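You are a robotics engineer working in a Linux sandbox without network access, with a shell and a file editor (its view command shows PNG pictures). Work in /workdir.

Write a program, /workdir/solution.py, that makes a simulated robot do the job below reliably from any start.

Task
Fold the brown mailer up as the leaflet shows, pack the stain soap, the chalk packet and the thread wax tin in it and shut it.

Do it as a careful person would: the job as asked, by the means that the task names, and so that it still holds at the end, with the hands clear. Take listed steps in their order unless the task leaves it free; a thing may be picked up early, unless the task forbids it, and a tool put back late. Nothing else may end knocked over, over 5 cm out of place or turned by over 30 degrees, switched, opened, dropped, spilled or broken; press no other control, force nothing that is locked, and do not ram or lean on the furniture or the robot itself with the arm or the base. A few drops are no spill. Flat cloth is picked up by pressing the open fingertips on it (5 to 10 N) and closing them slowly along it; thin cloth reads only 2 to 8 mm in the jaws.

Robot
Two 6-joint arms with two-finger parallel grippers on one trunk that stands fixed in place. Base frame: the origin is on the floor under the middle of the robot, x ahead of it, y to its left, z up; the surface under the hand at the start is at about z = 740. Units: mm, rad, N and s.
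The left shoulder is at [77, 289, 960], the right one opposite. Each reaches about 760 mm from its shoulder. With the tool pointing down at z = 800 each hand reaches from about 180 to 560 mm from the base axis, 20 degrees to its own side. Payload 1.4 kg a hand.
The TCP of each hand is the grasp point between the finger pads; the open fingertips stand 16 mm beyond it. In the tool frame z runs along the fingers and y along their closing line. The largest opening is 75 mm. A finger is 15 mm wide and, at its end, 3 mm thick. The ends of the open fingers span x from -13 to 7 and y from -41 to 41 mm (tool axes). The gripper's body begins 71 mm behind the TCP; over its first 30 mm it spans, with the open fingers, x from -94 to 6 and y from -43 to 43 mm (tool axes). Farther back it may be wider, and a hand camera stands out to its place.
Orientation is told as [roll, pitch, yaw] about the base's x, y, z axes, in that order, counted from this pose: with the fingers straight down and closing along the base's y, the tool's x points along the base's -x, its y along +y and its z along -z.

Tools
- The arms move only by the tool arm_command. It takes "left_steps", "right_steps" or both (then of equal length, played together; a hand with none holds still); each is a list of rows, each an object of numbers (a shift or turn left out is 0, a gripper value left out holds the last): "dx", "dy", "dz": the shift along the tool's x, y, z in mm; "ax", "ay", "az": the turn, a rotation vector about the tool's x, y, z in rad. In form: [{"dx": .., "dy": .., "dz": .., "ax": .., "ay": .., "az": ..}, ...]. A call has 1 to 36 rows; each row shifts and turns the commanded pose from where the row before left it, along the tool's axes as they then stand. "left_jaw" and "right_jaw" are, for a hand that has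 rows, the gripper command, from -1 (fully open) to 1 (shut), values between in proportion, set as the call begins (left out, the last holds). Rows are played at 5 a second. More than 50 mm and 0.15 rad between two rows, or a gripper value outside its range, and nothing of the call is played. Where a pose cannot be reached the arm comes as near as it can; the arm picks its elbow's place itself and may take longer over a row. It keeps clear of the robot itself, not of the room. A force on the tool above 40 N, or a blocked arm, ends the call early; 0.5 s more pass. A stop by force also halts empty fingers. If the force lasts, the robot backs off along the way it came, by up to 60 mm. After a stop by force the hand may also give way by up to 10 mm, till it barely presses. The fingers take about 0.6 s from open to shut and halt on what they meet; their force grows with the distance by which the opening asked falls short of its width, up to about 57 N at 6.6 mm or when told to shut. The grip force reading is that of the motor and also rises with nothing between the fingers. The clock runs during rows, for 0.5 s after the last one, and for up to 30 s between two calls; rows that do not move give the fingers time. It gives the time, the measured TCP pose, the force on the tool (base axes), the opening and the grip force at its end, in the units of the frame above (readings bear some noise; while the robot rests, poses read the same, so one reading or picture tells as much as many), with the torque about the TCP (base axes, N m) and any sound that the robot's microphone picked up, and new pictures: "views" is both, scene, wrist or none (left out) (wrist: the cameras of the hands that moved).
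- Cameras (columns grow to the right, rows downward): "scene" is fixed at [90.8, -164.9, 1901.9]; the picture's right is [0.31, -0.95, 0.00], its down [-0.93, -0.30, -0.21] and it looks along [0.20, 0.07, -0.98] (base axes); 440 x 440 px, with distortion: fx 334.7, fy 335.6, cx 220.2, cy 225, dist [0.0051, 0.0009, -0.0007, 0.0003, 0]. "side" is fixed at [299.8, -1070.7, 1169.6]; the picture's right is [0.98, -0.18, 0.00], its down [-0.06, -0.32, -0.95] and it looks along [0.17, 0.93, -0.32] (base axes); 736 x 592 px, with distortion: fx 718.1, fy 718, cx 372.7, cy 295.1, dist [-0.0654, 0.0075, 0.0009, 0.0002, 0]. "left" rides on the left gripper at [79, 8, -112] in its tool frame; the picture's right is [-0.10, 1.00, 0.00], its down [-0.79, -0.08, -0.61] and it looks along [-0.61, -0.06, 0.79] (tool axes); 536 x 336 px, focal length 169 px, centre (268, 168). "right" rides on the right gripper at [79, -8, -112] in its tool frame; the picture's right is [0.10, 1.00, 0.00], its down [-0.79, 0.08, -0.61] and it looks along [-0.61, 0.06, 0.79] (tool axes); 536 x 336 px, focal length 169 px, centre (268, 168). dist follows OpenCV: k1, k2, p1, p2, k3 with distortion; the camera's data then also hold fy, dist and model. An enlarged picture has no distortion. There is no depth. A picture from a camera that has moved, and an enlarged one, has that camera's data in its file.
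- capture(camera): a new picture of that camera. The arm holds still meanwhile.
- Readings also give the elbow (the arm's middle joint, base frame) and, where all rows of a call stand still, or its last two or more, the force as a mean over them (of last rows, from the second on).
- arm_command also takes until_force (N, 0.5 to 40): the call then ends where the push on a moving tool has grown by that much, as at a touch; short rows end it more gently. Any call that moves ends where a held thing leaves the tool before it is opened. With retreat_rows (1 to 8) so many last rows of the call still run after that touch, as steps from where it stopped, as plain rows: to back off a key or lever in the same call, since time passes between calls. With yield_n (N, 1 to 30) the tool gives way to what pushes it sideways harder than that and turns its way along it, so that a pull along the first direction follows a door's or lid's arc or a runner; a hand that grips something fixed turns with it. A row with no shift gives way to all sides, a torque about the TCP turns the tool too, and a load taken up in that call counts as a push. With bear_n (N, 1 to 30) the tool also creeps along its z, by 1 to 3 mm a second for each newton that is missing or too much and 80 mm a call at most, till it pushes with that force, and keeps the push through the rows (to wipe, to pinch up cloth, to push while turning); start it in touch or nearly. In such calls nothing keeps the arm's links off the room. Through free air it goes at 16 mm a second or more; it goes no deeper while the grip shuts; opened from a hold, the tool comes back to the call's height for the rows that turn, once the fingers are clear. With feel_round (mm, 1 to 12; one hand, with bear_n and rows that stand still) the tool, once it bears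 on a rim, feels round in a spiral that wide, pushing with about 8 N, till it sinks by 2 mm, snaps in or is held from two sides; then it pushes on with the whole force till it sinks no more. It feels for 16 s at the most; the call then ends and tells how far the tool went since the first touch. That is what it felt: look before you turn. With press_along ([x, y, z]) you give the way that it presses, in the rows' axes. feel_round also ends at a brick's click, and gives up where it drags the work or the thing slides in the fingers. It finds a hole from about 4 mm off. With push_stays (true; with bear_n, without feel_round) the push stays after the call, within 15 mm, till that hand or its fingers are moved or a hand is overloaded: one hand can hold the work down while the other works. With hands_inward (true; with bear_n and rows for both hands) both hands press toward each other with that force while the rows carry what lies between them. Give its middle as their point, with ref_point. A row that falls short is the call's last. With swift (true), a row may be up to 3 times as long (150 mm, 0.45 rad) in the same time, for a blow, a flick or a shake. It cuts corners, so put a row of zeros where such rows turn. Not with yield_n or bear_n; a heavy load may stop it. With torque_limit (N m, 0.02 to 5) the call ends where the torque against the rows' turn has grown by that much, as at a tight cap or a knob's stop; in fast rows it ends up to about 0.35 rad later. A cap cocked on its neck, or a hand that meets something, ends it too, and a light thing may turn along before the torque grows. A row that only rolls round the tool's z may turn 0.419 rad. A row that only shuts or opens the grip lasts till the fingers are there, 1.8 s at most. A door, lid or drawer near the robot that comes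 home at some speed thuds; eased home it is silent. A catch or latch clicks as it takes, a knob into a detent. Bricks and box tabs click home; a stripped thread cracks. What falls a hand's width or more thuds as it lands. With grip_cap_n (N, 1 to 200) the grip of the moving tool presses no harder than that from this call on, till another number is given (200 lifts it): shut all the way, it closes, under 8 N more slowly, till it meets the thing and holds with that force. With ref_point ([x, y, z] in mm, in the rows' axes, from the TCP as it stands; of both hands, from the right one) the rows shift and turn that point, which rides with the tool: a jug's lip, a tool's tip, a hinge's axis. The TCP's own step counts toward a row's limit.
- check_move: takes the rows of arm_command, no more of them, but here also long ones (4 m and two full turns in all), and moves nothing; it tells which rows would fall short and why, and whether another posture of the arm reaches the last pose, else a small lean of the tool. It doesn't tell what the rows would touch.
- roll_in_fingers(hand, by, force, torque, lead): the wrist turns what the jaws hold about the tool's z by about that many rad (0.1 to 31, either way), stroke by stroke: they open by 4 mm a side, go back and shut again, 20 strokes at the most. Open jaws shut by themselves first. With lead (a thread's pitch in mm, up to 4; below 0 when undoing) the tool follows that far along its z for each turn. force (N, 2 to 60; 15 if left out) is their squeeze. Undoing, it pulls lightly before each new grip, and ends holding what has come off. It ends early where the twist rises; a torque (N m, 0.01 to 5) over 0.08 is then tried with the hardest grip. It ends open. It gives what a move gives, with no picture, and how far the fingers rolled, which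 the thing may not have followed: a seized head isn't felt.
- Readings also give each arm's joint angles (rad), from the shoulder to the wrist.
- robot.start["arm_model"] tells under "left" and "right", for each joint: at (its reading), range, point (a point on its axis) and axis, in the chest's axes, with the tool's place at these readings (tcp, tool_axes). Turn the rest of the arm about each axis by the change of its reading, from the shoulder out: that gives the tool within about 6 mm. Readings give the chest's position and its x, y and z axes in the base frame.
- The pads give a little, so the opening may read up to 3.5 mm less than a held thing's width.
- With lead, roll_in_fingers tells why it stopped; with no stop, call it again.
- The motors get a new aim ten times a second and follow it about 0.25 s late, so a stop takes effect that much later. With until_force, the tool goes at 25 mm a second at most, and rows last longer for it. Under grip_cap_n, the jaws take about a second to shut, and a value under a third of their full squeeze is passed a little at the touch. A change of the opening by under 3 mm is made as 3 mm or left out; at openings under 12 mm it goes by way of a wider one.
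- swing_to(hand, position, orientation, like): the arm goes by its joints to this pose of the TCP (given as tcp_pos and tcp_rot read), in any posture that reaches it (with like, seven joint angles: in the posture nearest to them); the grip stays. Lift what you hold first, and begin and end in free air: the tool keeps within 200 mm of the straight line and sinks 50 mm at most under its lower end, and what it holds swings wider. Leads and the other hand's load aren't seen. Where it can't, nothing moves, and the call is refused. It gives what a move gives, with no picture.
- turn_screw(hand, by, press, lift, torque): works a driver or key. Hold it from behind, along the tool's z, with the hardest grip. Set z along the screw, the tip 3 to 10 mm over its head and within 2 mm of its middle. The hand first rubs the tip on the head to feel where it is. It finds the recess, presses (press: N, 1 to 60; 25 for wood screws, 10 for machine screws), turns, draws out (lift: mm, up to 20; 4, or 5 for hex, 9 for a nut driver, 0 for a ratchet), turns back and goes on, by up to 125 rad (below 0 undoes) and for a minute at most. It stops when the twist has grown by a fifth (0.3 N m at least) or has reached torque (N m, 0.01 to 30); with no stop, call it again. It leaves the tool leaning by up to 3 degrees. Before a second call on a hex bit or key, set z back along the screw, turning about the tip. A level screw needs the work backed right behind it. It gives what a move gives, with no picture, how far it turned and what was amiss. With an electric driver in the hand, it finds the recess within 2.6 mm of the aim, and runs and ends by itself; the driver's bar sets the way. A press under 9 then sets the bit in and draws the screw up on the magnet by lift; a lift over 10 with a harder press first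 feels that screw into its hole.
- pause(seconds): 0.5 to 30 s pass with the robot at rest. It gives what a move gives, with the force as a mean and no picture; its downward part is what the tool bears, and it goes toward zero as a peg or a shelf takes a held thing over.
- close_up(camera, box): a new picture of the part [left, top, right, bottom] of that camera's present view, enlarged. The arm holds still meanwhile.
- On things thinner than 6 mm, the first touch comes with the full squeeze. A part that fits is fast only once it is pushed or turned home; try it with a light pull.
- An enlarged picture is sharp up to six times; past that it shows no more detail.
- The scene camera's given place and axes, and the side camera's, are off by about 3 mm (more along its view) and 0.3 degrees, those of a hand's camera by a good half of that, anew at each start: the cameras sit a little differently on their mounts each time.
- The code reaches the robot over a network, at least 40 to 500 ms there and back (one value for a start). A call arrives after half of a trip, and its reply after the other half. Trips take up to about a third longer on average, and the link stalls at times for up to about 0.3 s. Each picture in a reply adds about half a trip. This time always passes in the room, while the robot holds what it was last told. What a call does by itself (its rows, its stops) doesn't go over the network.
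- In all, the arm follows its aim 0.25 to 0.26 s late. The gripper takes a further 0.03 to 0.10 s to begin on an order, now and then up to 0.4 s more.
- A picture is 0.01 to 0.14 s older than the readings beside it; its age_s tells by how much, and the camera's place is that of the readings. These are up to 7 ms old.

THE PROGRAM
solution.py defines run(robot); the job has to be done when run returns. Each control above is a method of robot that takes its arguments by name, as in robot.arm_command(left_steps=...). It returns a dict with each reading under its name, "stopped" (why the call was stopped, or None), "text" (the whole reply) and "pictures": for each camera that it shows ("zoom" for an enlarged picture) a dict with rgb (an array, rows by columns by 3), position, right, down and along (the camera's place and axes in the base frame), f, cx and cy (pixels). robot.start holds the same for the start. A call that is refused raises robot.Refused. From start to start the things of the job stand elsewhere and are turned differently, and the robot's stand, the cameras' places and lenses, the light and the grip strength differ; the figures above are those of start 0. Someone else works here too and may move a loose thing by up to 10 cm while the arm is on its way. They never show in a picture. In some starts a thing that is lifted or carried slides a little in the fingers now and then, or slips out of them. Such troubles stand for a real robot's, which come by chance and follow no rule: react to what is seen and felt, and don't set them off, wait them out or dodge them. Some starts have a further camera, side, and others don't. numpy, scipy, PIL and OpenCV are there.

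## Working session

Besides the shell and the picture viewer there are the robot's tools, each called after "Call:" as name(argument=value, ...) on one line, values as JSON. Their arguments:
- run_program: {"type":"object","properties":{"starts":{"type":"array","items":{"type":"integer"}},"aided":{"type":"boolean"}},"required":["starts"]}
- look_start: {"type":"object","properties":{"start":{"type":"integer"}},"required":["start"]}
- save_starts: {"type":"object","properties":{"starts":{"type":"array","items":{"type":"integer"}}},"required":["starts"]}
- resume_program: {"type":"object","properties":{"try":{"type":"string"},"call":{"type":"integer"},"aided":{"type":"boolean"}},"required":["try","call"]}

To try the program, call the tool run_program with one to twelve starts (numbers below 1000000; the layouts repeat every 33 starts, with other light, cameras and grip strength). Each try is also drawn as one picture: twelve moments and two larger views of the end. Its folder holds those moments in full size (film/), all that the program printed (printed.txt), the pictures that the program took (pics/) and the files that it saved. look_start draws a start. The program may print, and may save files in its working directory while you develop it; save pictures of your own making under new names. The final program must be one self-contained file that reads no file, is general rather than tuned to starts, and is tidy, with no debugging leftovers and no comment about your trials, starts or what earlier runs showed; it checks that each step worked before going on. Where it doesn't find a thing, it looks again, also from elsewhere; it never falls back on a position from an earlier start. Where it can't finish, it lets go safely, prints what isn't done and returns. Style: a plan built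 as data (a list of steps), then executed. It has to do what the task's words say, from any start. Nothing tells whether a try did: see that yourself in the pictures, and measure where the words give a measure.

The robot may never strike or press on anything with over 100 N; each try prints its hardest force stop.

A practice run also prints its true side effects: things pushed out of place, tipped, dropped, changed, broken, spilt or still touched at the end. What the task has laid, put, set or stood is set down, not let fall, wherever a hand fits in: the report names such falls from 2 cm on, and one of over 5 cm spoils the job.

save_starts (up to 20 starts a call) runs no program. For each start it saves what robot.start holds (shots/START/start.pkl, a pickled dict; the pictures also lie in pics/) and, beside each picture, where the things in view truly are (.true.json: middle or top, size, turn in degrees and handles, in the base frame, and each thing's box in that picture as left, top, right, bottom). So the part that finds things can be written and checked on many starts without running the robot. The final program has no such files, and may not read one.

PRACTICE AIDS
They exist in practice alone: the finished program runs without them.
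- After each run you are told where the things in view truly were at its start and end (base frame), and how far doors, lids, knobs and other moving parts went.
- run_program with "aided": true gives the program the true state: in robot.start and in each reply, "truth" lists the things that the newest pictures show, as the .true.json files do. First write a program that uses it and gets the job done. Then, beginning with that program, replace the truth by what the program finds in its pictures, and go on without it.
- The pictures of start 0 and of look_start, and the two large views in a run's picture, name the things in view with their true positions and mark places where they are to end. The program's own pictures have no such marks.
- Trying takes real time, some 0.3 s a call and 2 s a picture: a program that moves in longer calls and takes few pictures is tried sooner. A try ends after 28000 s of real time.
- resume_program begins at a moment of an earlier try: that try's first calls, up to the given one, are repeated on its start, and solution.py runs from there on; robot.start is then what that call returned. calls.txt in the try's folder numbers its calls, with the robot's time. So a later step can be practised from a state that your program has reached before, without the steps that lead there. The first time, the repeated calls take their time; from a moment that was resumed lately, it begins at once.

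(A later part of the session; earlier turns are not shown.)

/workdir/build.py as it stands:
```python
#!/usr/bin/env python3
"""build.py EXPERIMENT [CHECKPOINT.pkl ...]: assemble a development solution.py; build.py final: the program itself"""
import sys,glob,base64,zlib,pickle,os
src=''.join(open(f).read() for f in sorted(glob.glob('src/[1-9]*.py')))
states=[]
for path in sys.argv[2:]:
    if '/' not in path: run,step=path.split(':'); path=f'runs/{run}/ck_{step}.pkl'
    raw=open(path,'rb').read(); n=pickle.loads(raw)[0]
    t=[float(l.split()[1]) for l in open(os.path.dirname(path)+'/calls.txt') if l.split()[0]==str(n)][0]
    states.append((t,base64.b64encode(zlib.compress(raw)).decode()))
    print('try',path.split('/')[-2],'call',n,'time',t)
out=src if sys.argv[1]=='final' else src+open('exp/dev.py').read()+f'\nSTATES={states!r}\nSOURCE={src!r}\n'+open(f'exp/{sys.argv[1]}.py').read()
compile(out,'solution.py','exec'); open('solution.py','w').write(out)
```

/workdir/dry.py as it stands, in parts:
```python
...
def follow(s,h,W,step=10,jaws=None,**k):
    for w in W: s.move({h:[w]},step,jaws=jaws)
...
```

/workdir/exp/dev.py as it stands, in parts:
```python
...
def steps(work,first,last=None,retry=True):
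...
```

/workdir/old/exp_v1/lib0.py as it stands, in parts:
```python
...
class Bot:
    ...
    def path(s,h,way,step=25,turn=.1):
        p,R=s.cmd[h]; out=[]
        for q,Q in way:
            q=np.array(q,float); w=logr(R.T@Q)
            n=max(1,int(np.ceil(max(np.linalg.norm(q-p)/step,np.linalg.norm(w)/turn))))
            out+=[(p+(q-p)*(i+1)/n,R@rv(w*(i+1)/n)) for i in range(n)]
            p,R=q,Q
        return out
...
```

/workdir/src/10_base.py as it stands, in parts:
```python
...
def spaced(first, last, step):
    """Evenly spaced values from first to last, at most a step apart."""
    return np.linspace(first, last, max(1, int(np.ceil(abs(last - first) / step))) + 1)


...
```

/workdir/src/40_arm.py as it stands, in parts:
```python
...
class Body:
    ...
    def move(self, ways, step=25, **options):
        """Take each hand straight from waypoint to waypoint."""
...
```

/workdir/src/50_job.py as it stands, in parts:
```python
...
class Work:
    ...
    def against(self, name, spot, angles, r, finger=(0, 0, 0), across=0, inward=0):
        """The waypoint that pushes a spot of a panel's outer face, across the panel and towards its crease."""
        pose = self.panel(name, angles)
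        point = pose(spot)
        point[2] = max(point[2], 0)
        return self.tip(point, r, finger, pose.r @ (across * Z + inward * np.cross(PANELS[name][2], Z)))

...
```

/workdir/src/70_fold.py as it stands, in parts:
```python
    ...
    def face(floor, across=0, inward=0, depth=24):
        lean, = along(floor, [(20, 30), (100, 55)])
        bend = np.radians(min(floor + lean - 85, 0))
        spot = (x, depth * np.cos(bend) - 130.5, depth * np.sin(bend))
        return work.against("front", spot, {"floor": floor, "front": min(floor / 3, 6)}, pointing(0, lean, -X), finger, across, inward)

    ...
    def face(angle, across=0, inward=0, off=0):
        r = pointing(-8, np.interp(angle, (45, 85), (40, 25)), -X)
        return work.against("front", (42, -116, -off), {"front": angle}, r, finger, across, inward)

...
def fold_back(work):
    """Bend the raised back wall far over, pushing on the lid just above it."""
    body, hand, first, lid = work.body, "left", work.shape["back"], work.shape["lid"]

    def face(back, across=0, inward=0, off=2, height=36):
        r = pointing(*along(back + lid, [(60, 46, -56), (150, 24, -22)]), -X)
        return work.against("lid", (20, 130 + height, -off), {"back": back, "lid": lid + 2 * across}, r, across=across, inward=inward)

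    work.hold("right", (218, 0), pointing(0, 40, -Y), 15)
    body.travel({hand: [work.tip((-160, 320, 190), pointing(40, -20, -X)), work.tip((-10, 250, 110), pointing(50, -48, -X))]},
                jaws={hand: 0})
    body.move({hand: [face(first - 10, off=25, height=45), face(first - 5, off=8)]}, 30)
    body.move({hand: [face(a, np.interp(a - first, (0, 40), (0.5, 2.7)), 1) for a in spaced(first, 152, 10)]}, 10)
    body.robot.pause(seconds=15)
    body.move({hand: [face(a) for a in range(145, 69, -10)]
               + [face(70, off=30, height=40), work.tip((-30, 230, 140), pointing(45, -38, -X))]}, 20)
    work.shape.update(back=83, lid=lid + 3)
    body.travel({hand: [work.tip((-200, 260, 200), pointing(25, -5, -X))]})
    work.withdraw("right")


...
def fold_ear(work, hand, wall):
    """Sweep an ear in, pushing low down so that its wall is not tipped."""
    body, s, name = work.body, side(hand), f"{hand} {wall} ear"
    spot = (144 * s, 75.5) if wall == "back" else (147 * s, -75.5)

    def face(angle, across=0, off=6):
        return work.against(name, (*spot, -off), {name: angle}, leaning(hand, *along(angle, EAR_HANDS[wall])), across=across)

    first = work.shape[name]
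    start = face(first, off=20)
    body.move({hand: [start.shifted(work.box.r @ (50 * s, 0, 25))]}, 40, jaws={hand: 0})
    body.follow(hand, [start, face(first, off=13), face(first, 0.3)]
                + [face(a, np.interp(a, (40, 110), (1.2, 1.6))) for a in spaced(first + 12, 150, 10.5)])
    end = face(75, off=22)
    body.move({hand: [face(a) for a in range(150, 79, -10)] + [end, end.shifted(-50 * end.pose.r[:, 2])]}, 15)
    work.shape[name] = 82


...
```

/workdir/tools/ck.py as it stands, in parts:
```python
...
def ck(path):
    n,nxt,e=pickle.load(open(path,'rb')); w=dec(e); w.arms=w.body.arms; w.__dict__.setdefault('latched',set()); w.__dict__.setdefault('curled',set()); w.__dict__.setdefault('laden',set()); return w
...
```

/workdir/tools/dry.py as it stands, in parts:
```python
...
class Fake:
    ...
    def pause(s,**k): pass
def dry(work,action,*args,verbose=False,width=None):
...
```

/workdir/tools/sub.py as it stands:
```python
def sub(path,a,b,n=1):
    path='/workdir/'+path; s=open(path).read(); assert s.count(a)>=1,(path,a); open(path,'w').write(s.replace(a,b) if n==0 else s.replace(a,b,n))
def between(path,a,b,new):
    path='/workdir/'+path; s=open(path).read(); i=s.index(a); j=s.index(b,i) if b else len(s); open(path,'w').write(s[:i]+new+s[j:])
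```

View /workdir/v/a.png

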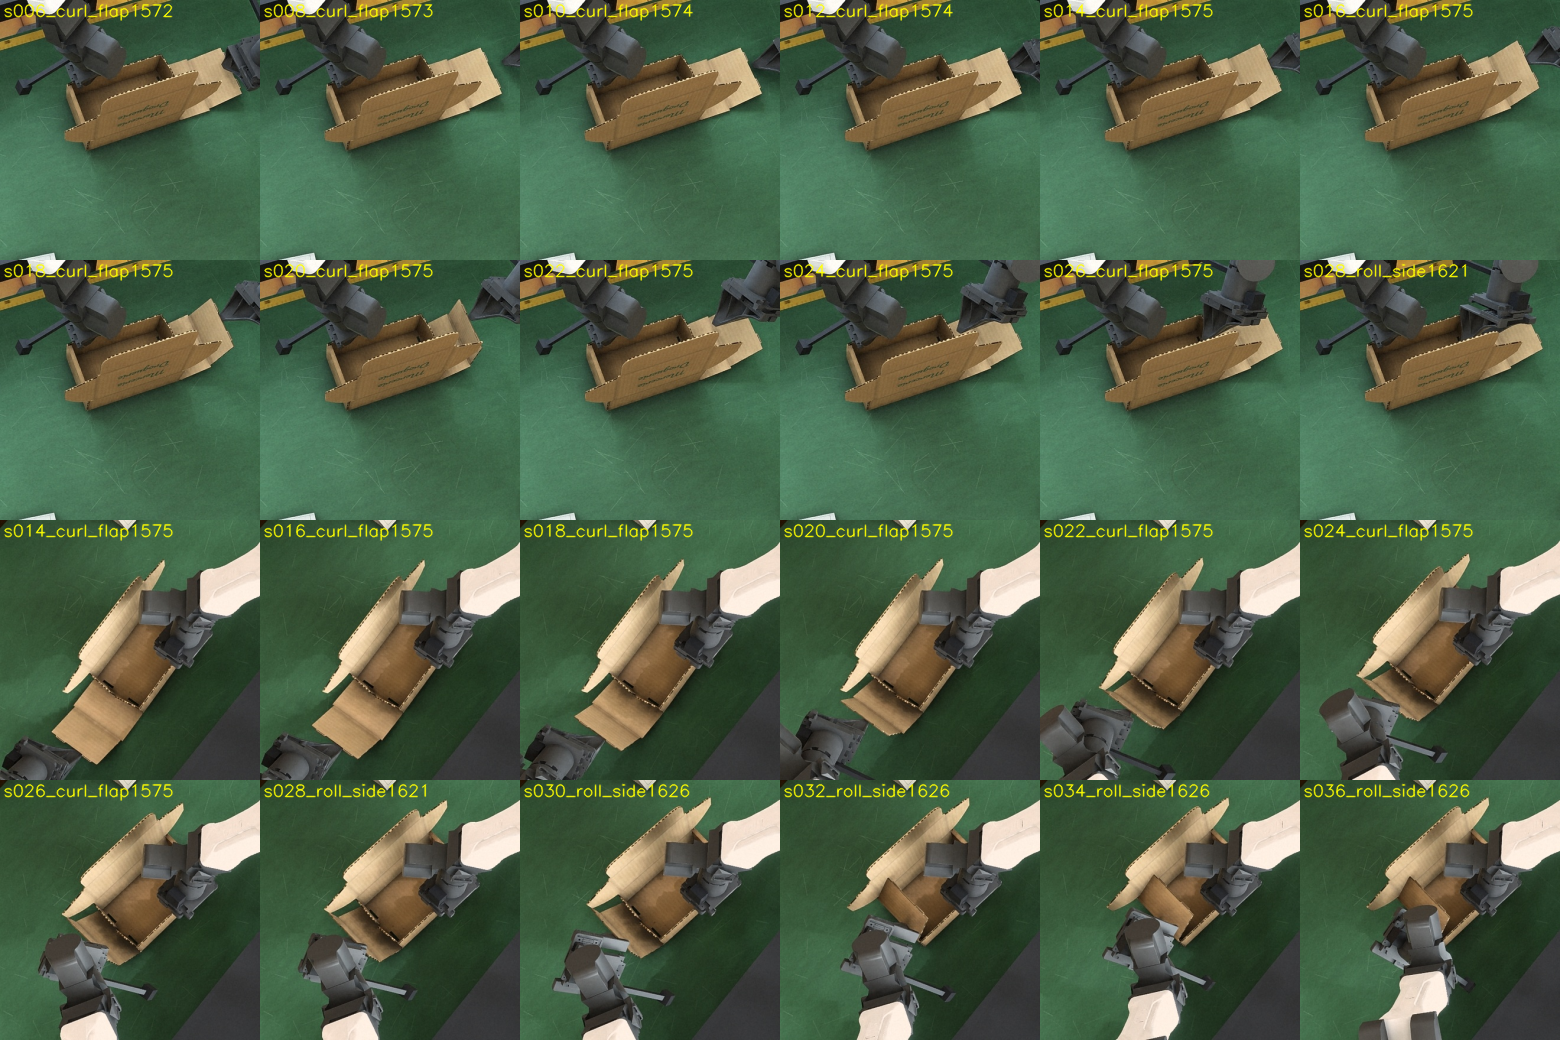

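```bash
cd /workdir && python3 - <<'E'
import sys,re; sys.path.insert(0,'tools')
from sub import sub
sub('src/70_fold.py','''    """Bend the raised back wall far over, pushing on the lid just above it."""''','''    """Bend the raised back wall right over. The lid meets the front wall on the way and is bent back, clear of the side flaps."""''')
sub('src/70_fold.py','''        return work.against("lid", (20, 130 + height, -off), {"back": back, "lid": lid + 2 * across}, r, across=across, inward=inward)
''','''        angles = {"back": back, "lid": min(lid + height * across / 18, 1.4 * (153 - back))}
        return work.against("lid" if height > 0 else "back", (20, 130 + height, -off), angles, r, across=across, inward=inward)
''')
sub('src/70_fold.py','''    body.move({hand: [face(a, np.interp(a - first, (0, 40), (0.5, 2.7)), 1) for a in spaced(first, 152, 10)]}, 10)
    body.robot.pause(seconds=15)
    body.move({hand: [face(a) for a in range(145, 69, -10)]
''','''    body.move({hand: [face(a, np.interp(a - first, (0, 40), (0.5, 2.7)), 1) for a in spaced(first, 110, 10)]}, 10)
    body.follow(hand, [face(a, across, 1.5, height=height) for a, across, height in
                       ((118, 2.8, 24), (127, 3.2, 12), (137, 3.8, 2), (147, 4.4, -4), (156, 5, -5), (163, 5.5, -5), (169, 6, -5))])
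    body.robot.pause(seconds=4)
    body.move({hand: [face(a, height=np.interp(a, (100, 150), (36, -5))) for a in range(165, 69, -10)]
''')
sub('src/70_fold.py','''work.shape.update(back=83, lid=lid + 3)''','''work.shape.update(back=88, lid=-6)''')
sub('src/70_fold.py','''    end = face(75, off=22)
''','''    body.robot.pause(seconds=6)
    end = face(75, off=22)
''')
sub('src/70_fold.py','''    work.shape[name] = 82
''','''    work.shape[name] = 87
''')
E
cat > exp/t1.py <<'E'
def experiment(work,nxt):
    global TRACE,STOP
    STOP=True
    def tr(f,l,n):
        if f=='fold_back': return 3
        if f=='fold_ear':
            fr=sys._getframe(2)
            while fr.f_code.co_name!='fold_ear': fr=fr.f_back
            return 4 if fr.f_locals['wall']=='front' else 0
        return 0
    TRACE=tr
    steps(work,nxt,'fold_ears_r')
E
python3 build.py t1 104_start10:fold_back 104_start12:fold_back
cat > /tmp/d6.py <<'E'
import sys; sys.path.insert(0,'/workdir/tools')
from dry import *
for s in (10,12,6,1):
    w=ck(f'runs/104_start{s}/ck_fold_back.pkl'); print(dry(w,fold_back,verbose=s==10))
E
python3 /tmp/d6.py
```

```text
try 104_start10 call 172 time 360.6
try 104_start12 call 165 time 377.1
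   ('hold', 176, 'r') slack 21 (j3) load 0.029 push 0.0
   ('hold', 177, 'r') slack 56 (j1) load 0.124 push 15.0
   ('fold_back', 86, 'l') slack 20 (j3) load 0.028 push 0.0
   ('fold_back', 88, 'l') slack 26 (j4) load 0.030 push 0.0
   ('fold_back', 89, 'l') slack 27 (j4) load 0.036 push 2.9
   ('fold_back', 90, 'l') slack 52 (j4) load 0.062 push 6.2
   ('fold_back', 93, 'l') slack 30 (j4) load 0.051 push 4.1
   ('fold_back', 96, 'l') slack 37 (j3) load 0.022 push 0.0
   ('withdraw', 205, 'r') slack 56 (j1) load 0.109 push 12.5
20(j3 l:86)
18(j3 r:176)
21(j3 r:176)
18(j3 l:86)
```

```bash
cd /workdir; ls; wc -l src/*.py; cat exp/t1.py
```

```text
build.py
dry.py
drys.sh
exp
last.sh
lg.sh
mont.py
old
pics
runs
shots
sm.sh
solution.py
src
start0
tools
v
  106 src/10_base.py
   83 src/20_mailer.py
   21 src/25_items.py
  189 src/30_vision.py
   84 src/32_shape.py
   64 src/35_find.py
  313 src/40_arm.py
  326 src/50_job.py
  198 src/60_items.py
  391 src/70_fold.py
   26 src/80_plan.py
   34 src/90_run.py
 1835 total
def experiment(work,nxt):
    global TRACE,STOP
    STOP=True
    def tr(f,l,n):
        if f=='fold_back': return 3
        if f=='fold_ear':
            fr=sys._getframe(2)
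            while fr.f_code.co_name!='fold_ear': fr=fr.f_back
            return 4 if fr.f_locals['wall']=='front' else 0
        return 0
    TRACE=tr
    steps(work,nxt,'fold_ears_r')
```

```bash
cd /workdir; cat src/70_fold.py
```

```text
# ---- folding. A crease keeps about six tenths of the angle that it is bent to, so each is bent well beyond its aim.

def crease_back(work):
    """Hold the back wall down and tip the floor up. On this long lever a fingertip's friction is enough to start it."""
    body, hand, x, finger, first = work.body, "right", 42, vec(0, -28, 0), work.shape["back"]

    def steep(floor):
        return pointing(0, 7 - floor / 4, -X)

    def edge(floor, across, inward, off=0):
        angles = {"floor": floor, "front": min(floor / 3, 5)}
        return work.against("front", (x, -131 - off, 0), angles, steep(floor), finger, across, inward)

    def face(floor, across=0, inward=0, depth=24):
        lean, = along(floor, [(20, 30), (100, 55)])
        bend = np.radians(min(floor + lean - 85, 0))
        spot = (x, depth * np.cos(bend) - 130.5, depth * np.sin(bend))
        return work.against("front", spot, {"floor": floor, "front": min(floor / 3, 6)}, pointing(0, lean, -X), finger, across, inward)

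    work.hold("left", (-20, 88), pointing(25, -38, -X), 18)
    body.travel({hand: [face(first, depth=-20).shifted(70 * Z)]}, jaws={hand: 56})
    if first < 6 and work.catch(hand, (x, -130.5), Y, steep(0), finger):
        body.move({hand: [edge(0, -4, 7), edge(1, 0, 7), edge(4, 0.7, 7), edge(12, 1.4, 6.5), edge(30, 1.6, 6)]}, 8)
        body.move({hand: [edge(30, 0, 1), edge(15, 0, 0, 5), edge(3, 0, 0, 15)]}, 12)
    body.move({hand: [face(first - 2, depth=-20), face(first - 2, -1, depth=0), face(first - 2, -1, 2), face(first + 4, 0.5, 2)]}, 6)
    body.move({hand: [face(a, 1.6, 0.5) for a in spaced(first + 10, 108, 7)]}, 15)
    body.robot.pause(seconds=15)
    body.move({hand: [face(a) for a in range(102, 41, -6)] + [face(42, depth=-30).shifted(20 * Z)]})
    work.shape.update(floor=58, back=58)
    work.withdraw("left")


def crease_front(work):
    """Pinch the front wall in the air and turn it upright, so that the table bends the floor towards it."""
    if work.shape["floor"] + work.shape["front"] < 35:
        crease_back(work)
        work.look()
    body, hand, floor, first = work.body, "right", work.shape["floor"], work.shape["front"]

    def pinch(floor, front, back=0, force=0):
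        r = turn(X, 90 - floor - front) @ pointing(32, 0, -X)
        return work.tip(work.panel("front", {"floor": floor, "front": front})((48, -104, 1.5)) - back * r[:, 2], r, force=-force * Z)

    body.travel({hand: [pinch(floor, first, 80)]}, jaws={hand: 60})
    body.follow(hand, [pinch(floor, first, back) for back in (45, 15, 0)], 15)
    work.pinch(hand, "front wall")
    body.move({hand: [pinch(floor * (1 - t), first + (85 - first) * t, force=7 * t) for t in spaced(0, 1, 0.1)]
               + [pinch(0, 104, force=7)]}, 10)
    body.robot.pause(seconds=5)
    body.move({hand: [pinch(0, 60, force=2)]}, 10)
    work.shape.update(floor=0, front=58)
    work.withdraw(hand, 70, 50)


def fold_front(work):
    """Bend the raised front wall far over."""
    body, hand, finger, first = work.body, "right", vec(0, -20, 0), work.shape["front"]

    def face(angle, across=0, inward=0, off=0):
        r = pointing(-8, np.interp(angle, (45, 85), (40, 25)), -X)
        return work.against("front", (42, -116, -off), {"front": angle}, r, finger, across, inward)

    start = face(first, off=14)
    work.hold("left", (-12, 16), pointing(14, -25, -X), 18)
    body.travel({hand: [start.shifted(-70 * start.pose.r[:, 2])]}, jaws={hand: 40})
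    body.follow(hand, [start, face(first, off=4)] + [face(a, min(4.3, (a - first) / 8), 1.5) for a in spaced(first + 8, 148, 10)], 8)
    body.robot.pause(seconds=15)
    body.move({hand: [face(a) for a in range(140, 59, -10)]}, 10)
    work.shape["front"] = 83
    for h in (hand, "left"):
        work.withdraw(h)


def fold_back(work):
    """Bend the raised back wall right over. The lid meets the front wall on the way and is bent back, clear of the side flaps."""
    body, hand, first, lid = work.body, "left", work.shape["back"], work.shape["lid"]

    def face(back, across=0, inward=0, off=2, height=36):
        r = pointing(*along(back + lid, [(60, 46, -56), (150, 24, -22)]), -X)
        angles = {"back": back, "lid": min(lid + height * across / 18, 1.4 * (153 - back))}
        return work.against("lid" if height > 0 else "back", (20, 130 + height, -off), angles, r, across=across, inward=inward)

    work.hold("right", (218, 0), pointing(0, 40, -Y), 15)
    body.travel({hand: [work.tip((-160, 320, 190), pointing(40, -20, -X)), work.tip((-10, 250, 110), pointing(50, -48, -X))]},
                jaws={hand: 0})
    body.move({hand: [face(first - 10, off=25, height=45), face(first - 5, off=8)]}, 30)
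    body.move({hand: [face(a, np.interp(a - first, (0, 40), (0.5, 2.7)), 1) for a in spaced(first, 110, 10)]}, 10)
    body.follow(hand, [face(a, across, 1.5, height=height) for a, across, height in
                       ((118, 2.8, 24), (127, 3.2, 12), (137, 3.8, 2), (147, 4.4, -4), (156, 5, -5), (163, 5.5, -5), (169, 6, -5))])
    body.robot.pause(seconds=4)
    body.move({hand: [face(a, height=np.interp(a, (100, 150), (36, -5))) for a in range(165, 69, -10)]
               + [face(70, off=30, height=40), work.tip((-30, 230, 140), pointing(45, -38, -X))]}, 20)
    work.shape.update(back=88, lid=-6)
    body.travel({hand: [work.tip((-200, 260, 200), pointing(25, -5, -X))]})
    work.withdraw("right")


def place_mailer(work):
    """Take the mailer by its front wall and slide it to where it faces the robot."""
    body, hand, goal = work.body, "left", working_place(work.table)
    if close_to(work.box, goal, 25, 8):
        return
    spot, r = work.panel("front")((-45, -100, 1.5)), pointing(12, 90 - work.shape["front"], -X)
    body.travel({hand: [work.tip((-205, -20, 215), r), work.tip(spot - 90 * r[:, 2], r)]}, jaws={hand: 44})
    body.follow(hand, [work.tip(spot - back * r[:, 2], r) for back in (45, 15, 0)], 15)
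    work.pinch(hand, "front wall", rest=5, grip_cap_n=25)
    waypoints = []
    for work.box in slide_path(work.box, goal, wrap(goal.yaw - work.box.yaw)):
        waypoints.append(work.tip(spot, r, force=-2 * Z))
    body.move({hand: waypoints}, 12)
    work.withdraw(hand, 70, 44)
    body.move({hand: [work.tip((-170, -85, 150), r)]})
    work.look()
    if not close_to(work.box, goal, 22, 6):
        raise Failed("the mailer does not face the robot")


EAR_IN = (72, 102)
# an ear's angle, and the hand's lean and camera for it
EAR_HANDS = {"back": [(-6, -48, -2, -80), (35, -48, 15, -105), (80, -46, 32, -130), (145, -45, 40, -150)],
             "front": [(-6, -28, 24, -160), (35, -30, 22, -165), (80, -35, 12, -160), (145, -42, 2, -168)]}


def fold_ear(work, hand, wall):
    """Sweep an ear in, pushing low down so that its wall is not tipped."""
    body, s, name = work.body, side(hand), f"{hand} {wall} ear"
    spot = (144 * s, 75.5) if wall == "back" else (147 * s, -75.5)

    def face(angle, across=0, off=6):
        return work.against(name, (*spot, -off), {name: angle}, leaning(hand, *along(angle, EAR_HANDS[wall])), across=across)

    first = work.shape[name]
    start = face(first, off=20)
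    body.move({hand: [start.shifted(work.box.r @ (50 * s, 0, 25))]}, 40, jaws={hand: 0})
    body.follow(hand, [start, face(first, off=13), face(first, 0.3)]
                + [face(a, np.interp(a, (40, 110), (1.2, 1.6))) for a in spaced(first + 12, 150, 10.5)])
    body.robot.pause(seconds=6)
    end = face(75, off=22)
    body.move({hand: [face(a) for a in range(150, 79, -10)] + [end, end.shifted(-50 * end.pose.r[:, 2])]}, 15)
    work.shape[name] = 87


def fold_ears(work, hand):
    s, holder = side(hand), other(hand)
    work.hold(holder, (-155 * s, -10), leaning(hand, 31, 7, -60))
    for wall, gate in (("back", work.tip((260 * s, -20, 120), leaning(hand, -40, 0))),
                       ("front", work.tip((200 * s, -90, 120), leaning(hand, -25, 22, -150)))):
        if work.shape[f"{hand} {wall} ear"] < EAR_IN[0]:
            work.body.travel({hand: [gate]}, jaws={hand: 0})
            fold_ear(work, hand, wall)
    work.body.travel({hand: [work.tip((260 * s, -20, 140), leaning(hand, -31, 7, -120))]})
    work.withdraw(holder)


def stand_back_wall(work, hand):
    """Stand the back wall upright by pressing one of its ears down. Returns the way out again."""
    body, s, slant, first = work.body, side(hand), leaning(hand, -22, 28, -170), work.shape["back"]

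    def ear(back, force=0, above=0):
        return work.tip(work.panel(f"{hand} back ear", {"back": back})((141 * s, 121 + above, 1.5)), slant, force=-force * Z)

    gate = work.tip((190 * s, -20, 130), slant)
    body.travel({hand: [gate, ear(first, above=35)]}, jaws={hand: 0})
    body.follow(hand, [ear(first, above=20), ear(first, above=10)])
    body.move({hand: [ear(first)] + [ear(92, force) for force in range(1, 15)]}, 1.5, rest=1)
    work.shape["back"] = 87
    return {hand: [ear(90), ear(90, above=25), gate]}


def curl_flap(work, hand):
    """Lift a side flap by its edge, get the fingertips under it and raise it till it arches over the ears."""
    body, s = work.body, side(hand)
    finger, steep, low = vec(0, -20 * s, 0), leaning(hand, -10, 3), leaning(hand, -38, 5)

    def flap(outer, curl):
        return {f"{hand} outer": outer, f"{hand} top": curl / 2, f"{hand} inner": curl / 2}

    def edge(outer, curl, across, inward, off=0):
        return work.against(f"{hand} inner", (s * (246 + off), -8, 0), flap(outer, curl), steep, finger, across, inward)

    def face(outer, curl):
        y, *lean = along(outer + curl, [(20, -10, -38, 5), (60, -10, -35.3, 15), (140, 12, -30, 42)])
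        return work.against(f"{hand} inner", (234 * s, y, outer / 12 - 12), flap(outer, curl), leaning(hand, *lean), across=1.3)

    body.travel({hand: [work.tip((270 * s, -8, 70), steep, finger)]}, jaws={hand: 40})
    if work.catch(hand, (246 * s, -8), -s * X, steep, finger):
        body.move({hand: [edge(0, 0, -4, 8), edge(0, 0, -1, 8)]})
        body.move({hand: [edge(*row) for row in ((1, 2, 0.5, 7), (3, 6, 1, 7), (6, 12, 1.3, 6.5), (9, 22, 1.5, 6),
                                                 (11, 35, 1.5, 5.5), (12, 50, 1.5, 5))]}, 4)
        body.move({hand: [edge(12, 50, 0, 1.5), edge(7, 36, 0, 0.5, 3), edge(3, 22, 0, 0, 10), edge(0, 15, 0, 0, 25)]}, 10)
    body.move({hand: [work.tip((275 * s, -10, 15), low)]}, 15, jaws={hand: 0})
    body.follow(hand, [work.tip((255 * s, -10, 5), low), work.tip((238 * s, -10, 5), low, force=-s * X)])
    body.follow(hand, [face(*row) for row in ((8, 22), (18, 28), (30, 33), (45, 38), (60, 42), (75, 46), (88, 52))])


# the inner fingertip's place, the opening, the hand's lean and its push while it rolls a flap down
ROLL = [(64, 117, 68, -28, 1), (54, 104, 68, -25, 2), (48, 90, 66, -23, 3), (47, 74, 64, -20, 4), (53, 59, 56, -16, 4),
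        (62, 46, 46, -10, 3), (64, 34, 44, -4, 2), (66, 27, 41, -2, 2)]


def roll_side(work, hand):
    """Curl a side flap over the ears, squeeze it shut low down and press its tabs home with the palm.

    The tabs go home only while the back wall stands between about 85 and 91 degrees. Till one side is latched, the other
    hand therefore takes that wall slowly through this range while the palm presses.
    """
    body, s, arm, helper = work.body, side(hand), work.arms[hand], other(hand)

    def astride(x, z, opening, lean=0, force=0):
        return work.tip((s * x, 15, z), leaning(hand, lean, 43), (0, s * opening / 2, 0), -force * Z)

    def outside(x, z, force=0):
        return work.tip((s * x, 10, z), leaning(hand, -52, 36), (0, -s * 37, 0), -s * force * X)

    def palm(force):
        return work.tip((100 * s, -47, 76), leaning(hand, 0, 43), (6, 0, -87), -force * Z)

    def squeeze():
        body.move({hand: [astride(78, 27, 28)]}, jaws={hand: 28}, rest=2)
        body.move({hand: [astride(94, 23, 9)]}, 6, jaws={hand: 0}, rest=5)
        if not 6 < arm.width < 12:
            raise Failed(f"the {hand} side wall does not fold shut")
        body.move({hand: [Waypoint(arm.pose(), -4 * Z)]}, 3, rest=1)

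    def press(opening):
        body.grip(hand, opening, rest=5)
        body.move({hand: [palm(6), palm(19)]}, 6, rest=8)

    curled = hand in work.curled
    if not work.latched:
        body.move(stand_back_wall(work, helper))
    work.pinch_front(helper, 19)
    if curled:
        body.travel({hand: [outside(250, 110), outside(215, 40)]}, jaws={hand: 75})
        body.follow(hand, [outside(*row) for row in ((190, 36), (168, 42), (148, 48, 1), (128, 54, 2), (109, 57, 3))])
    else:
        curl_flap(work, hand)
        for opening in (24, 48):
            body.move({hand: [astride(64, 117, opening, -28, 1)]}, 10, jaws={hand: opening})
    work.curled.add(hand)
    work.shape.update({f"{hand} outer": 50, f"{hand} top": 30, f"{hand} inner": 65})
    body.clicks = 0
    for row in ROLL[2 * curled:]:
        body.follow(hand, [astride(*row)], jaws={hand: row[2]})
    body.move({helper: [work.on_front(helper, 87, 9)]})
    squeeze()
    work.withdraw(helper, 60, 44)
    for opening in (9.6, 10.2, 9.2, 10.6, 9.8):
        press(opening)
        way_out = None if body.clicks or work.latched else stand_back_wall(work, helper)
        if not body.clicks:
            body.move({hand: [palm(2)]})
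            squeeze()
            press(opening)
        if body.clicks:
            work.latched.add(hand)
            work.shape.update({f"{hand} {name}": 90 for name in ("outer", "top", "inner", "front ear", "back ear")}, front=89, back=89)
            body.move({hand: [palm(21)] * 10})
        body.move({hand: [palm(2)]})
        if way_out:
            body.move(way_out)
        if body.clicks:
            break
    else:
        work.pinch_front(helper, 12)
        for row in ROLL[::-1]:
            body.move({hand: [astride(*row[:4])]}, 10, jaws={hand: row[2]})
        body.move({hand: [astride(150, 130, 68, -28)]}, 10)
        raise Failed(f"the {hand} side wall's tabs have not clicked home")
    work.withdraw(hand, 80, 44)


def hold_lid(work, hand, lid):
    """Pinch the lid across the tuck's crease, set it at an angle and press the mailer on the table by it."""
    body, s, first = work.body, side(hand), work.shape["lid"]

    def at(angle, back=0, force=0):
        pose = work.panel("lid", {"lid": angle})
        r = turn(X, max(angle, 2)) @ leaning(hand, -42, 0, 0)
        return work.tip(pose((s * (45 + back), 240 + back, 1.5)), r, force=-force * Z)

    away = at(lid, 70).shifted(work.box.r @ (60 * s, -20, 0))
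    body.travel({hand: [away, at(first, 68)]}, jaws={hand: 75})
    body.follow(hand, [at(first, back) for back in (55, 25, 0)], 15)
    body.move({hand: [at(lid)]}, 4, jaws={hand: 0})
    work.pinch(hand, "lid")
    body.move({hand: [at(lid, force=8)]})
    return {hand: [at(lid - 5, 68), away]}


def fold_wing(work, hand):
    """Sweep a wing in with shut fingertips, then pinch it against the lid."""
    body, s, name, lid = work.body, side(hand), f"{hand} wing", 6

    def face(angle, opening=0, force=0, off=2):
        r = pointing(-55 * s, np.interp(angle, (0, 60, 130), (6, 4, -2)), Z)
        finger = (0, -np.sign(r[1, 1]) * opening / 2, 0)
        return work.against(name, (136 * s, 202.6, -off), {name: angle, "lid": lid}, r, finger, force)

    first, gate = work.shape[name], work.tip((230 * s, 0, 170), pointing(-45 * s, 5, Z))
    start = face(first, off=22)
    way_out = hold_lid(work, other(hand), lid)
    body.travel({hand: [gate, start.shifted(work.box.r @ (50 * s, 0, 10))]}, jaws={hand: 0})
    body.follow(hand, [start, face(first, off=10), face(first, 0, 1)] + [face(a, 0, 2.5) for a in spaced(first, 75, 15)[1:]])
    for opening in (20, 40, 58):
        body.move({hand: [face(75, opening, 2.5)]}, jaws={hand: opening})
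    for angle, opening in ((90, 56), (105, 50), (120, 42), (135, 35), (150, 27)):
        body.follow(hand, [face(angle, opening, 2.5 * np.sin(np.radians(angle)))], jaws={hand: opening})
    body.move({hand: [face(166, 12, off=0)]}, jaws={hand: 12}, rest=5)
    for angle, opening in ((150, 30), (130, 44), (105, 58)):
        body.move({hand: [face(angle, opening, off=4)]}, jaws={hand: opening})
    end = face(85, 58, off=10)
    body.move({hand: [end, end.shifted(work.box.r @ (70 * s, -10, 20))]})
    work.shape.update({name: 92, "lid": 2})
    body.travel({hand: [gate]})
    body.move({other(hand): [Waypoint(work.arms[other(hand)].goal)]})
    body.grip(other(hand), 60)
    body.move(way_out)


def hold_side(work, hand):
    """Press the mailer on the table by the top of a side wall, clear of the lid's way."""
    s, r = side(hand), leaning(hand, -36, 5)
    top = vec(102 * s, 0, 72)
    work.body.travel({hand: [work.tip((220 * s, -30, 170), r), work.tip(top + (25 * s, 0, 45), r)]}, jaws={hand: 0})
    work.body.follow(hand, [work.tip(top + height * Z, r) for height in (25, 14, 6)])
    work.body.move({hand: [work.tip(top, r), work.tip(top, r, force=-18 * Z)]}, 5)


def fold_tuck(work, hand):
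    """Pinch the tuck from above and turn it to a right angle."""
    body, first = work.body, work.shape["lid"]

    def pinch(lid, tuck, height=30, torque=0):
        pose = work.panel("tuck", {"lid": lid, "tuck": tuck})
        way = work.tip(pose((45 * side(hand), 250 + height, 1.5)), pose.r @ turn(X, -90) @ leaning(hand, -15, 0, 0))
        return Waypoint(way.pose, torque=work.box.r @ X * torque)

    astride = [pinch(first, 30, height).shifted(work.box.r @ (0, 12, 5)) for height in (100, 80, 55, 32)]
    body.travel({hand: [work.tip((200 * side(hand), -10, 250), leaning(hand, -20, 35, -60)), astride[0]]}, jaws={hand: 70})
    body.follow(hand, astride[1:])
    body.move({hand: [pinch(first, 30)]}, jaws={hand: 0})
    work.pinch(hand, "tuck")
    body.move({hand: [pinch(np.interp(t, (30, 100), (first, -20)), t, torque=250) for t in range(40, 101, 10)]})
    body.move({hand: [pinch(np.interp(t, (50, 100), (first, -20)), t) for t in range(100, 49, -10)]})
    body.grip(hand, 40)
    body.move({hand: [pinch(first, 50, 60), pinch(first, 50, 95)]})
    work.shape.update(lid=max(first, -2), tuck=42)


def shut_lid(work, hand):
    """Bring the lid down by its tuck, steer the tuck inside the front wall with a finger each side of its crease, and press."""
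    body, depth = work.body, 39
    hold_side(work, other(hand))
    fold_tuck(work, hand)

    def push(lid, tuck, force=True, depth=depth, off=1, lean=None):
        pose = work.panel("tuck", {"lid": lid, "tuck": tuck})
        across, bend = force * np.interp(tuck, (50, 100), (0, 240)) / depth, np.radians(tuck)
        down = (force * np.interp(lid, (-8, 30), (30, 210)) - across * (depth + 119 * np.cos(bend))) / (119 * np.sin(bend))
        return work.tip(pose((0, 250 + depth, -off)), leaning(hand, -15, lean or 23, 0), (0, 31 * side(hand), 0),
                        pose.r @ (0, max(down, -0.6 * across), across))

    def cage(lid, tuck):
        flap, cover = (work.panel(name, {"lid": lid, "tuck": tuck}) for name in ("tuck", "lid"))
        r = leaning(hand, -12, np.interp(lid, (26, 47, 68), (14, 22, 34)), 0)
        point, normal, closing = flap((0, 250 + depth, 0)), cover.r[:, 2], -side(hand) * r[:, 1]
        opening = (cover((0, 200, 0)) - point) @ normal / (closing @ normal)
        lever = cover.inverse()(point + opening * closing)[1] - 130.6
        force = 200 / depth * (flap.r[:, 2] - normal * 119 * np.cos(np.radians(tuck)) / lever)
        return work.tip(point, r, (0, side(hand) * opening / 2, 0), force), opening

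    def top(lid, opening, lean, force):
        return work.against("lid", (0, 217, 0), {"lid": lid}, leaning(hand, -12, lean, 0), (0, -side(hand) * opening / 2, 0), force)

    lid, tuck = work.shape["lid"], work.shape["tuck"] + 6
    body.move({hand: [push(lid, tuck, False, 80, 16, 38)]}, jaws={hand: 60})
    body.follow(hand, [push(lid, tuck, False, 60, 16, 33), push(lid, tuck, False, off=13, lean=26), push(lid, tuck, False, off=5)]
                + [push(*row) for row in ((2, 50), (5, 62), (9, 74), (14, 84), (20, 92), (26, 99))])
    for row in ((28, 100), (34, 105), (40, 110), (47, 114), (54, 117), (59, 117), (64, 116), (68, 113)):
        waypoint, opening = cage(*row)
        body.follow(hand, [waypoint], jaws={hand: opening})
    for row in ((69, 44, 30, 3.5), (70, 54, 22, 3.5), (71, 66, 20, 4)):
        body.move({hand: [top(*row)]}, jaws={hand: row[1]})
    body.follow(hand, [top(lid, 66, 20, 4.5) for lid in (76, 81, 86, 90)])
    body.move({hand: [top(90, 66, 20, 10)]}, rest=3)
    work.shape.update(lid=90, tuck=90)
    for h in (hand, other(hand)):
        work.withdraw(h, 70)
```

Call:
resume_program(try="104_start10", call=172, aided=true)

```text
start 10: the program ran to its end; ended at 413 s after 35 calls; force stops 0; side effects: none; picture: runs/108_start10/film.png
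truly, at the start (base frame, mm): brown mailer middle [356.0, -152.0, 741.0], turned -81.0 degrees; stain soap middle [274.0, 190.0, 749.0], turned -127.0 degrees; brown mailer inside top [360.0, -152.0, 743.0], turned -81.0 degrees; chalk packet middle [461.0, 257.0, 748.0], turned -2.0 degrees; thread wax tin middle [445.0, -458.0, 748.0], turned -133.0 degrees; brown mailer left inner wall middle [322.0, 58.0, 741.0], turned to 0.0 degrees (shut 90.0, open 0.0); brown mailer left wall top middle [328.0, 21.0, 741.0], turned to 0.0 degrees (shut 90.0, open 0.0); brown mailer left outer wall middle [334.0, -16.0, 741.0], turned to 0.0 degrees (shut 90.0, open 0.0); brown mailer left front ear middle [242.0, -41.0, 741.0], turned to -0.0 degrees (shut 90.0, open 0.0); brown mailer front wall middle [261.0, -167.0, 741.0], turned to 0.0 degrees (shut 90.0, open 0.0); brown mailer left back ear middle [429.0, -11.0, 741.0], turned to 0.0 degrees (shut 90.0, open 0.0); brown mailer right front ear middle [282.0, -293.0, 741.0], turned to -0.0 degrees (shut 90.0, open 0.0); brown mailer right outer wall middle [378.0, -289.0, 741.0], turned to 0.0 degrees (shut 90.0, open 0.0); brown mailer back wall middle [451.0, -137.0, 741.0], turned to -0.0 degrees (shut 90.0, open 0.0); brown mailer right wall top middle [384.0, -326.0, 741.0], turned to 0.0 degrees (shut 90.0, open 0.0); brown mailer right back ear middle [469.0, -263.0, 741.0], turned to 0.0 degrees (shut 90.0, open 0.0)
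truly, at the end (base frame, mm): brown mailer middle [411.0, -9.0, 741.0], turned -31.0 degrees; stain soap middle [301.0, 370.0, 749.0], turned 134.0 degrees; brown mailer inside top [414.0, -6.0, 743.0], turned -31.0 degrees; chalk packet middle [437.0, 369.0, 748.0], turned 10.0 degrees; thread wax tin middle [445.0, -458.0, 748.0], turned -133.0 degrees; brown mailer left front ear middle [263.0, -10.0, 771.0], turned to -5.2 degrees (shut 90.0, open 0.0); brown mailer front wall middle [374.0, -73.0, 773.0], turned to 68.0 degrees (shut 90.0, open 0.0); brown mailer left lid wing middle [336.0, 94.0, 870.0], turned to 0.3 degrees (shut 90.0, open 0.0); brown mailer lid middle [437.0, 34.0, 870.0], turned to 0.1 degrees (shut 90.0, open 0.0); brown mailer tuck flap middle [433.0, 28.0, 960.0], turned to 0.0 degrees (shut 90.0, open 0.0); brown mailer left outer wall middle [293.0, 61.0, 742.0], turned to 0.0 degrees (shut 90.0, open 0.0); brown mailer left wall top middle [260.0, 80.0, 742.0], turned to 0.2 degrees (shut 90.0, open 0.0); brown mailer back wall middle [441.0, 41.0, 776.0], turned to 94.7 degrees (shut 90.0, open 0.0); brown mailer left back ear middle [345.0, 117.0, 776.0], turned to -36.4 degrees (shut 90.0, open 0.0); brown mailer left inner wall middle [228.0, 99.0, 742.0], turned to -0.1 degrees (shut 90.0, open 0.0); brown mailer right front ear middle [482.0, -140.0, 771.0], turned to -5.2 degrees (shut 90.0, open 0.0)
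truly, parts that move: brown mailer left inner wall turns from 90 (shut) to 0 (open) degrees: 0 at the start, -0.1 to 0 on the way, -0.1 at the end; brown mailer left wall top turns from 90 (shut) to 0 (open) degrees: 0 at the start, 0 to 0.3 on the way, 0.2 at the end; brown mailer left outer wall turns from 90 (shut) to 0 (open) degrees: 0 at the start, 0 to 2.3 on the way, 0 at the end; brown mailer left front ear turns from 90 (shut) to 0 (open) degrees: -0 at the start, -16.9 to 0.7 on the way, -5.2 at the end; brown mailer front wall turns from 90 (shut) to 0 (open) degrees: 0 at the start, -2.5 to 142.6 on the way, 68 at the end; brown mailer left back ear turns from 90 (shut) to 0 (open) degrees: 0 at the start, -72.6 to 1.1 on the way, -36.4 at the end; brown mailer right front ear turns from 90 (shut) to 0 (open) degrees: -0 at the start, -16.9 to 0.1 on the way, -5.2 at the end; brown mailer right outer wall turns from 90 (shut) to 0 (open) degrees: 0 at the start, 0 to 1.6 on the way, 0 at the end
Trouble at 'fold the right ears in': the left hand has come to the end of its reach.
```

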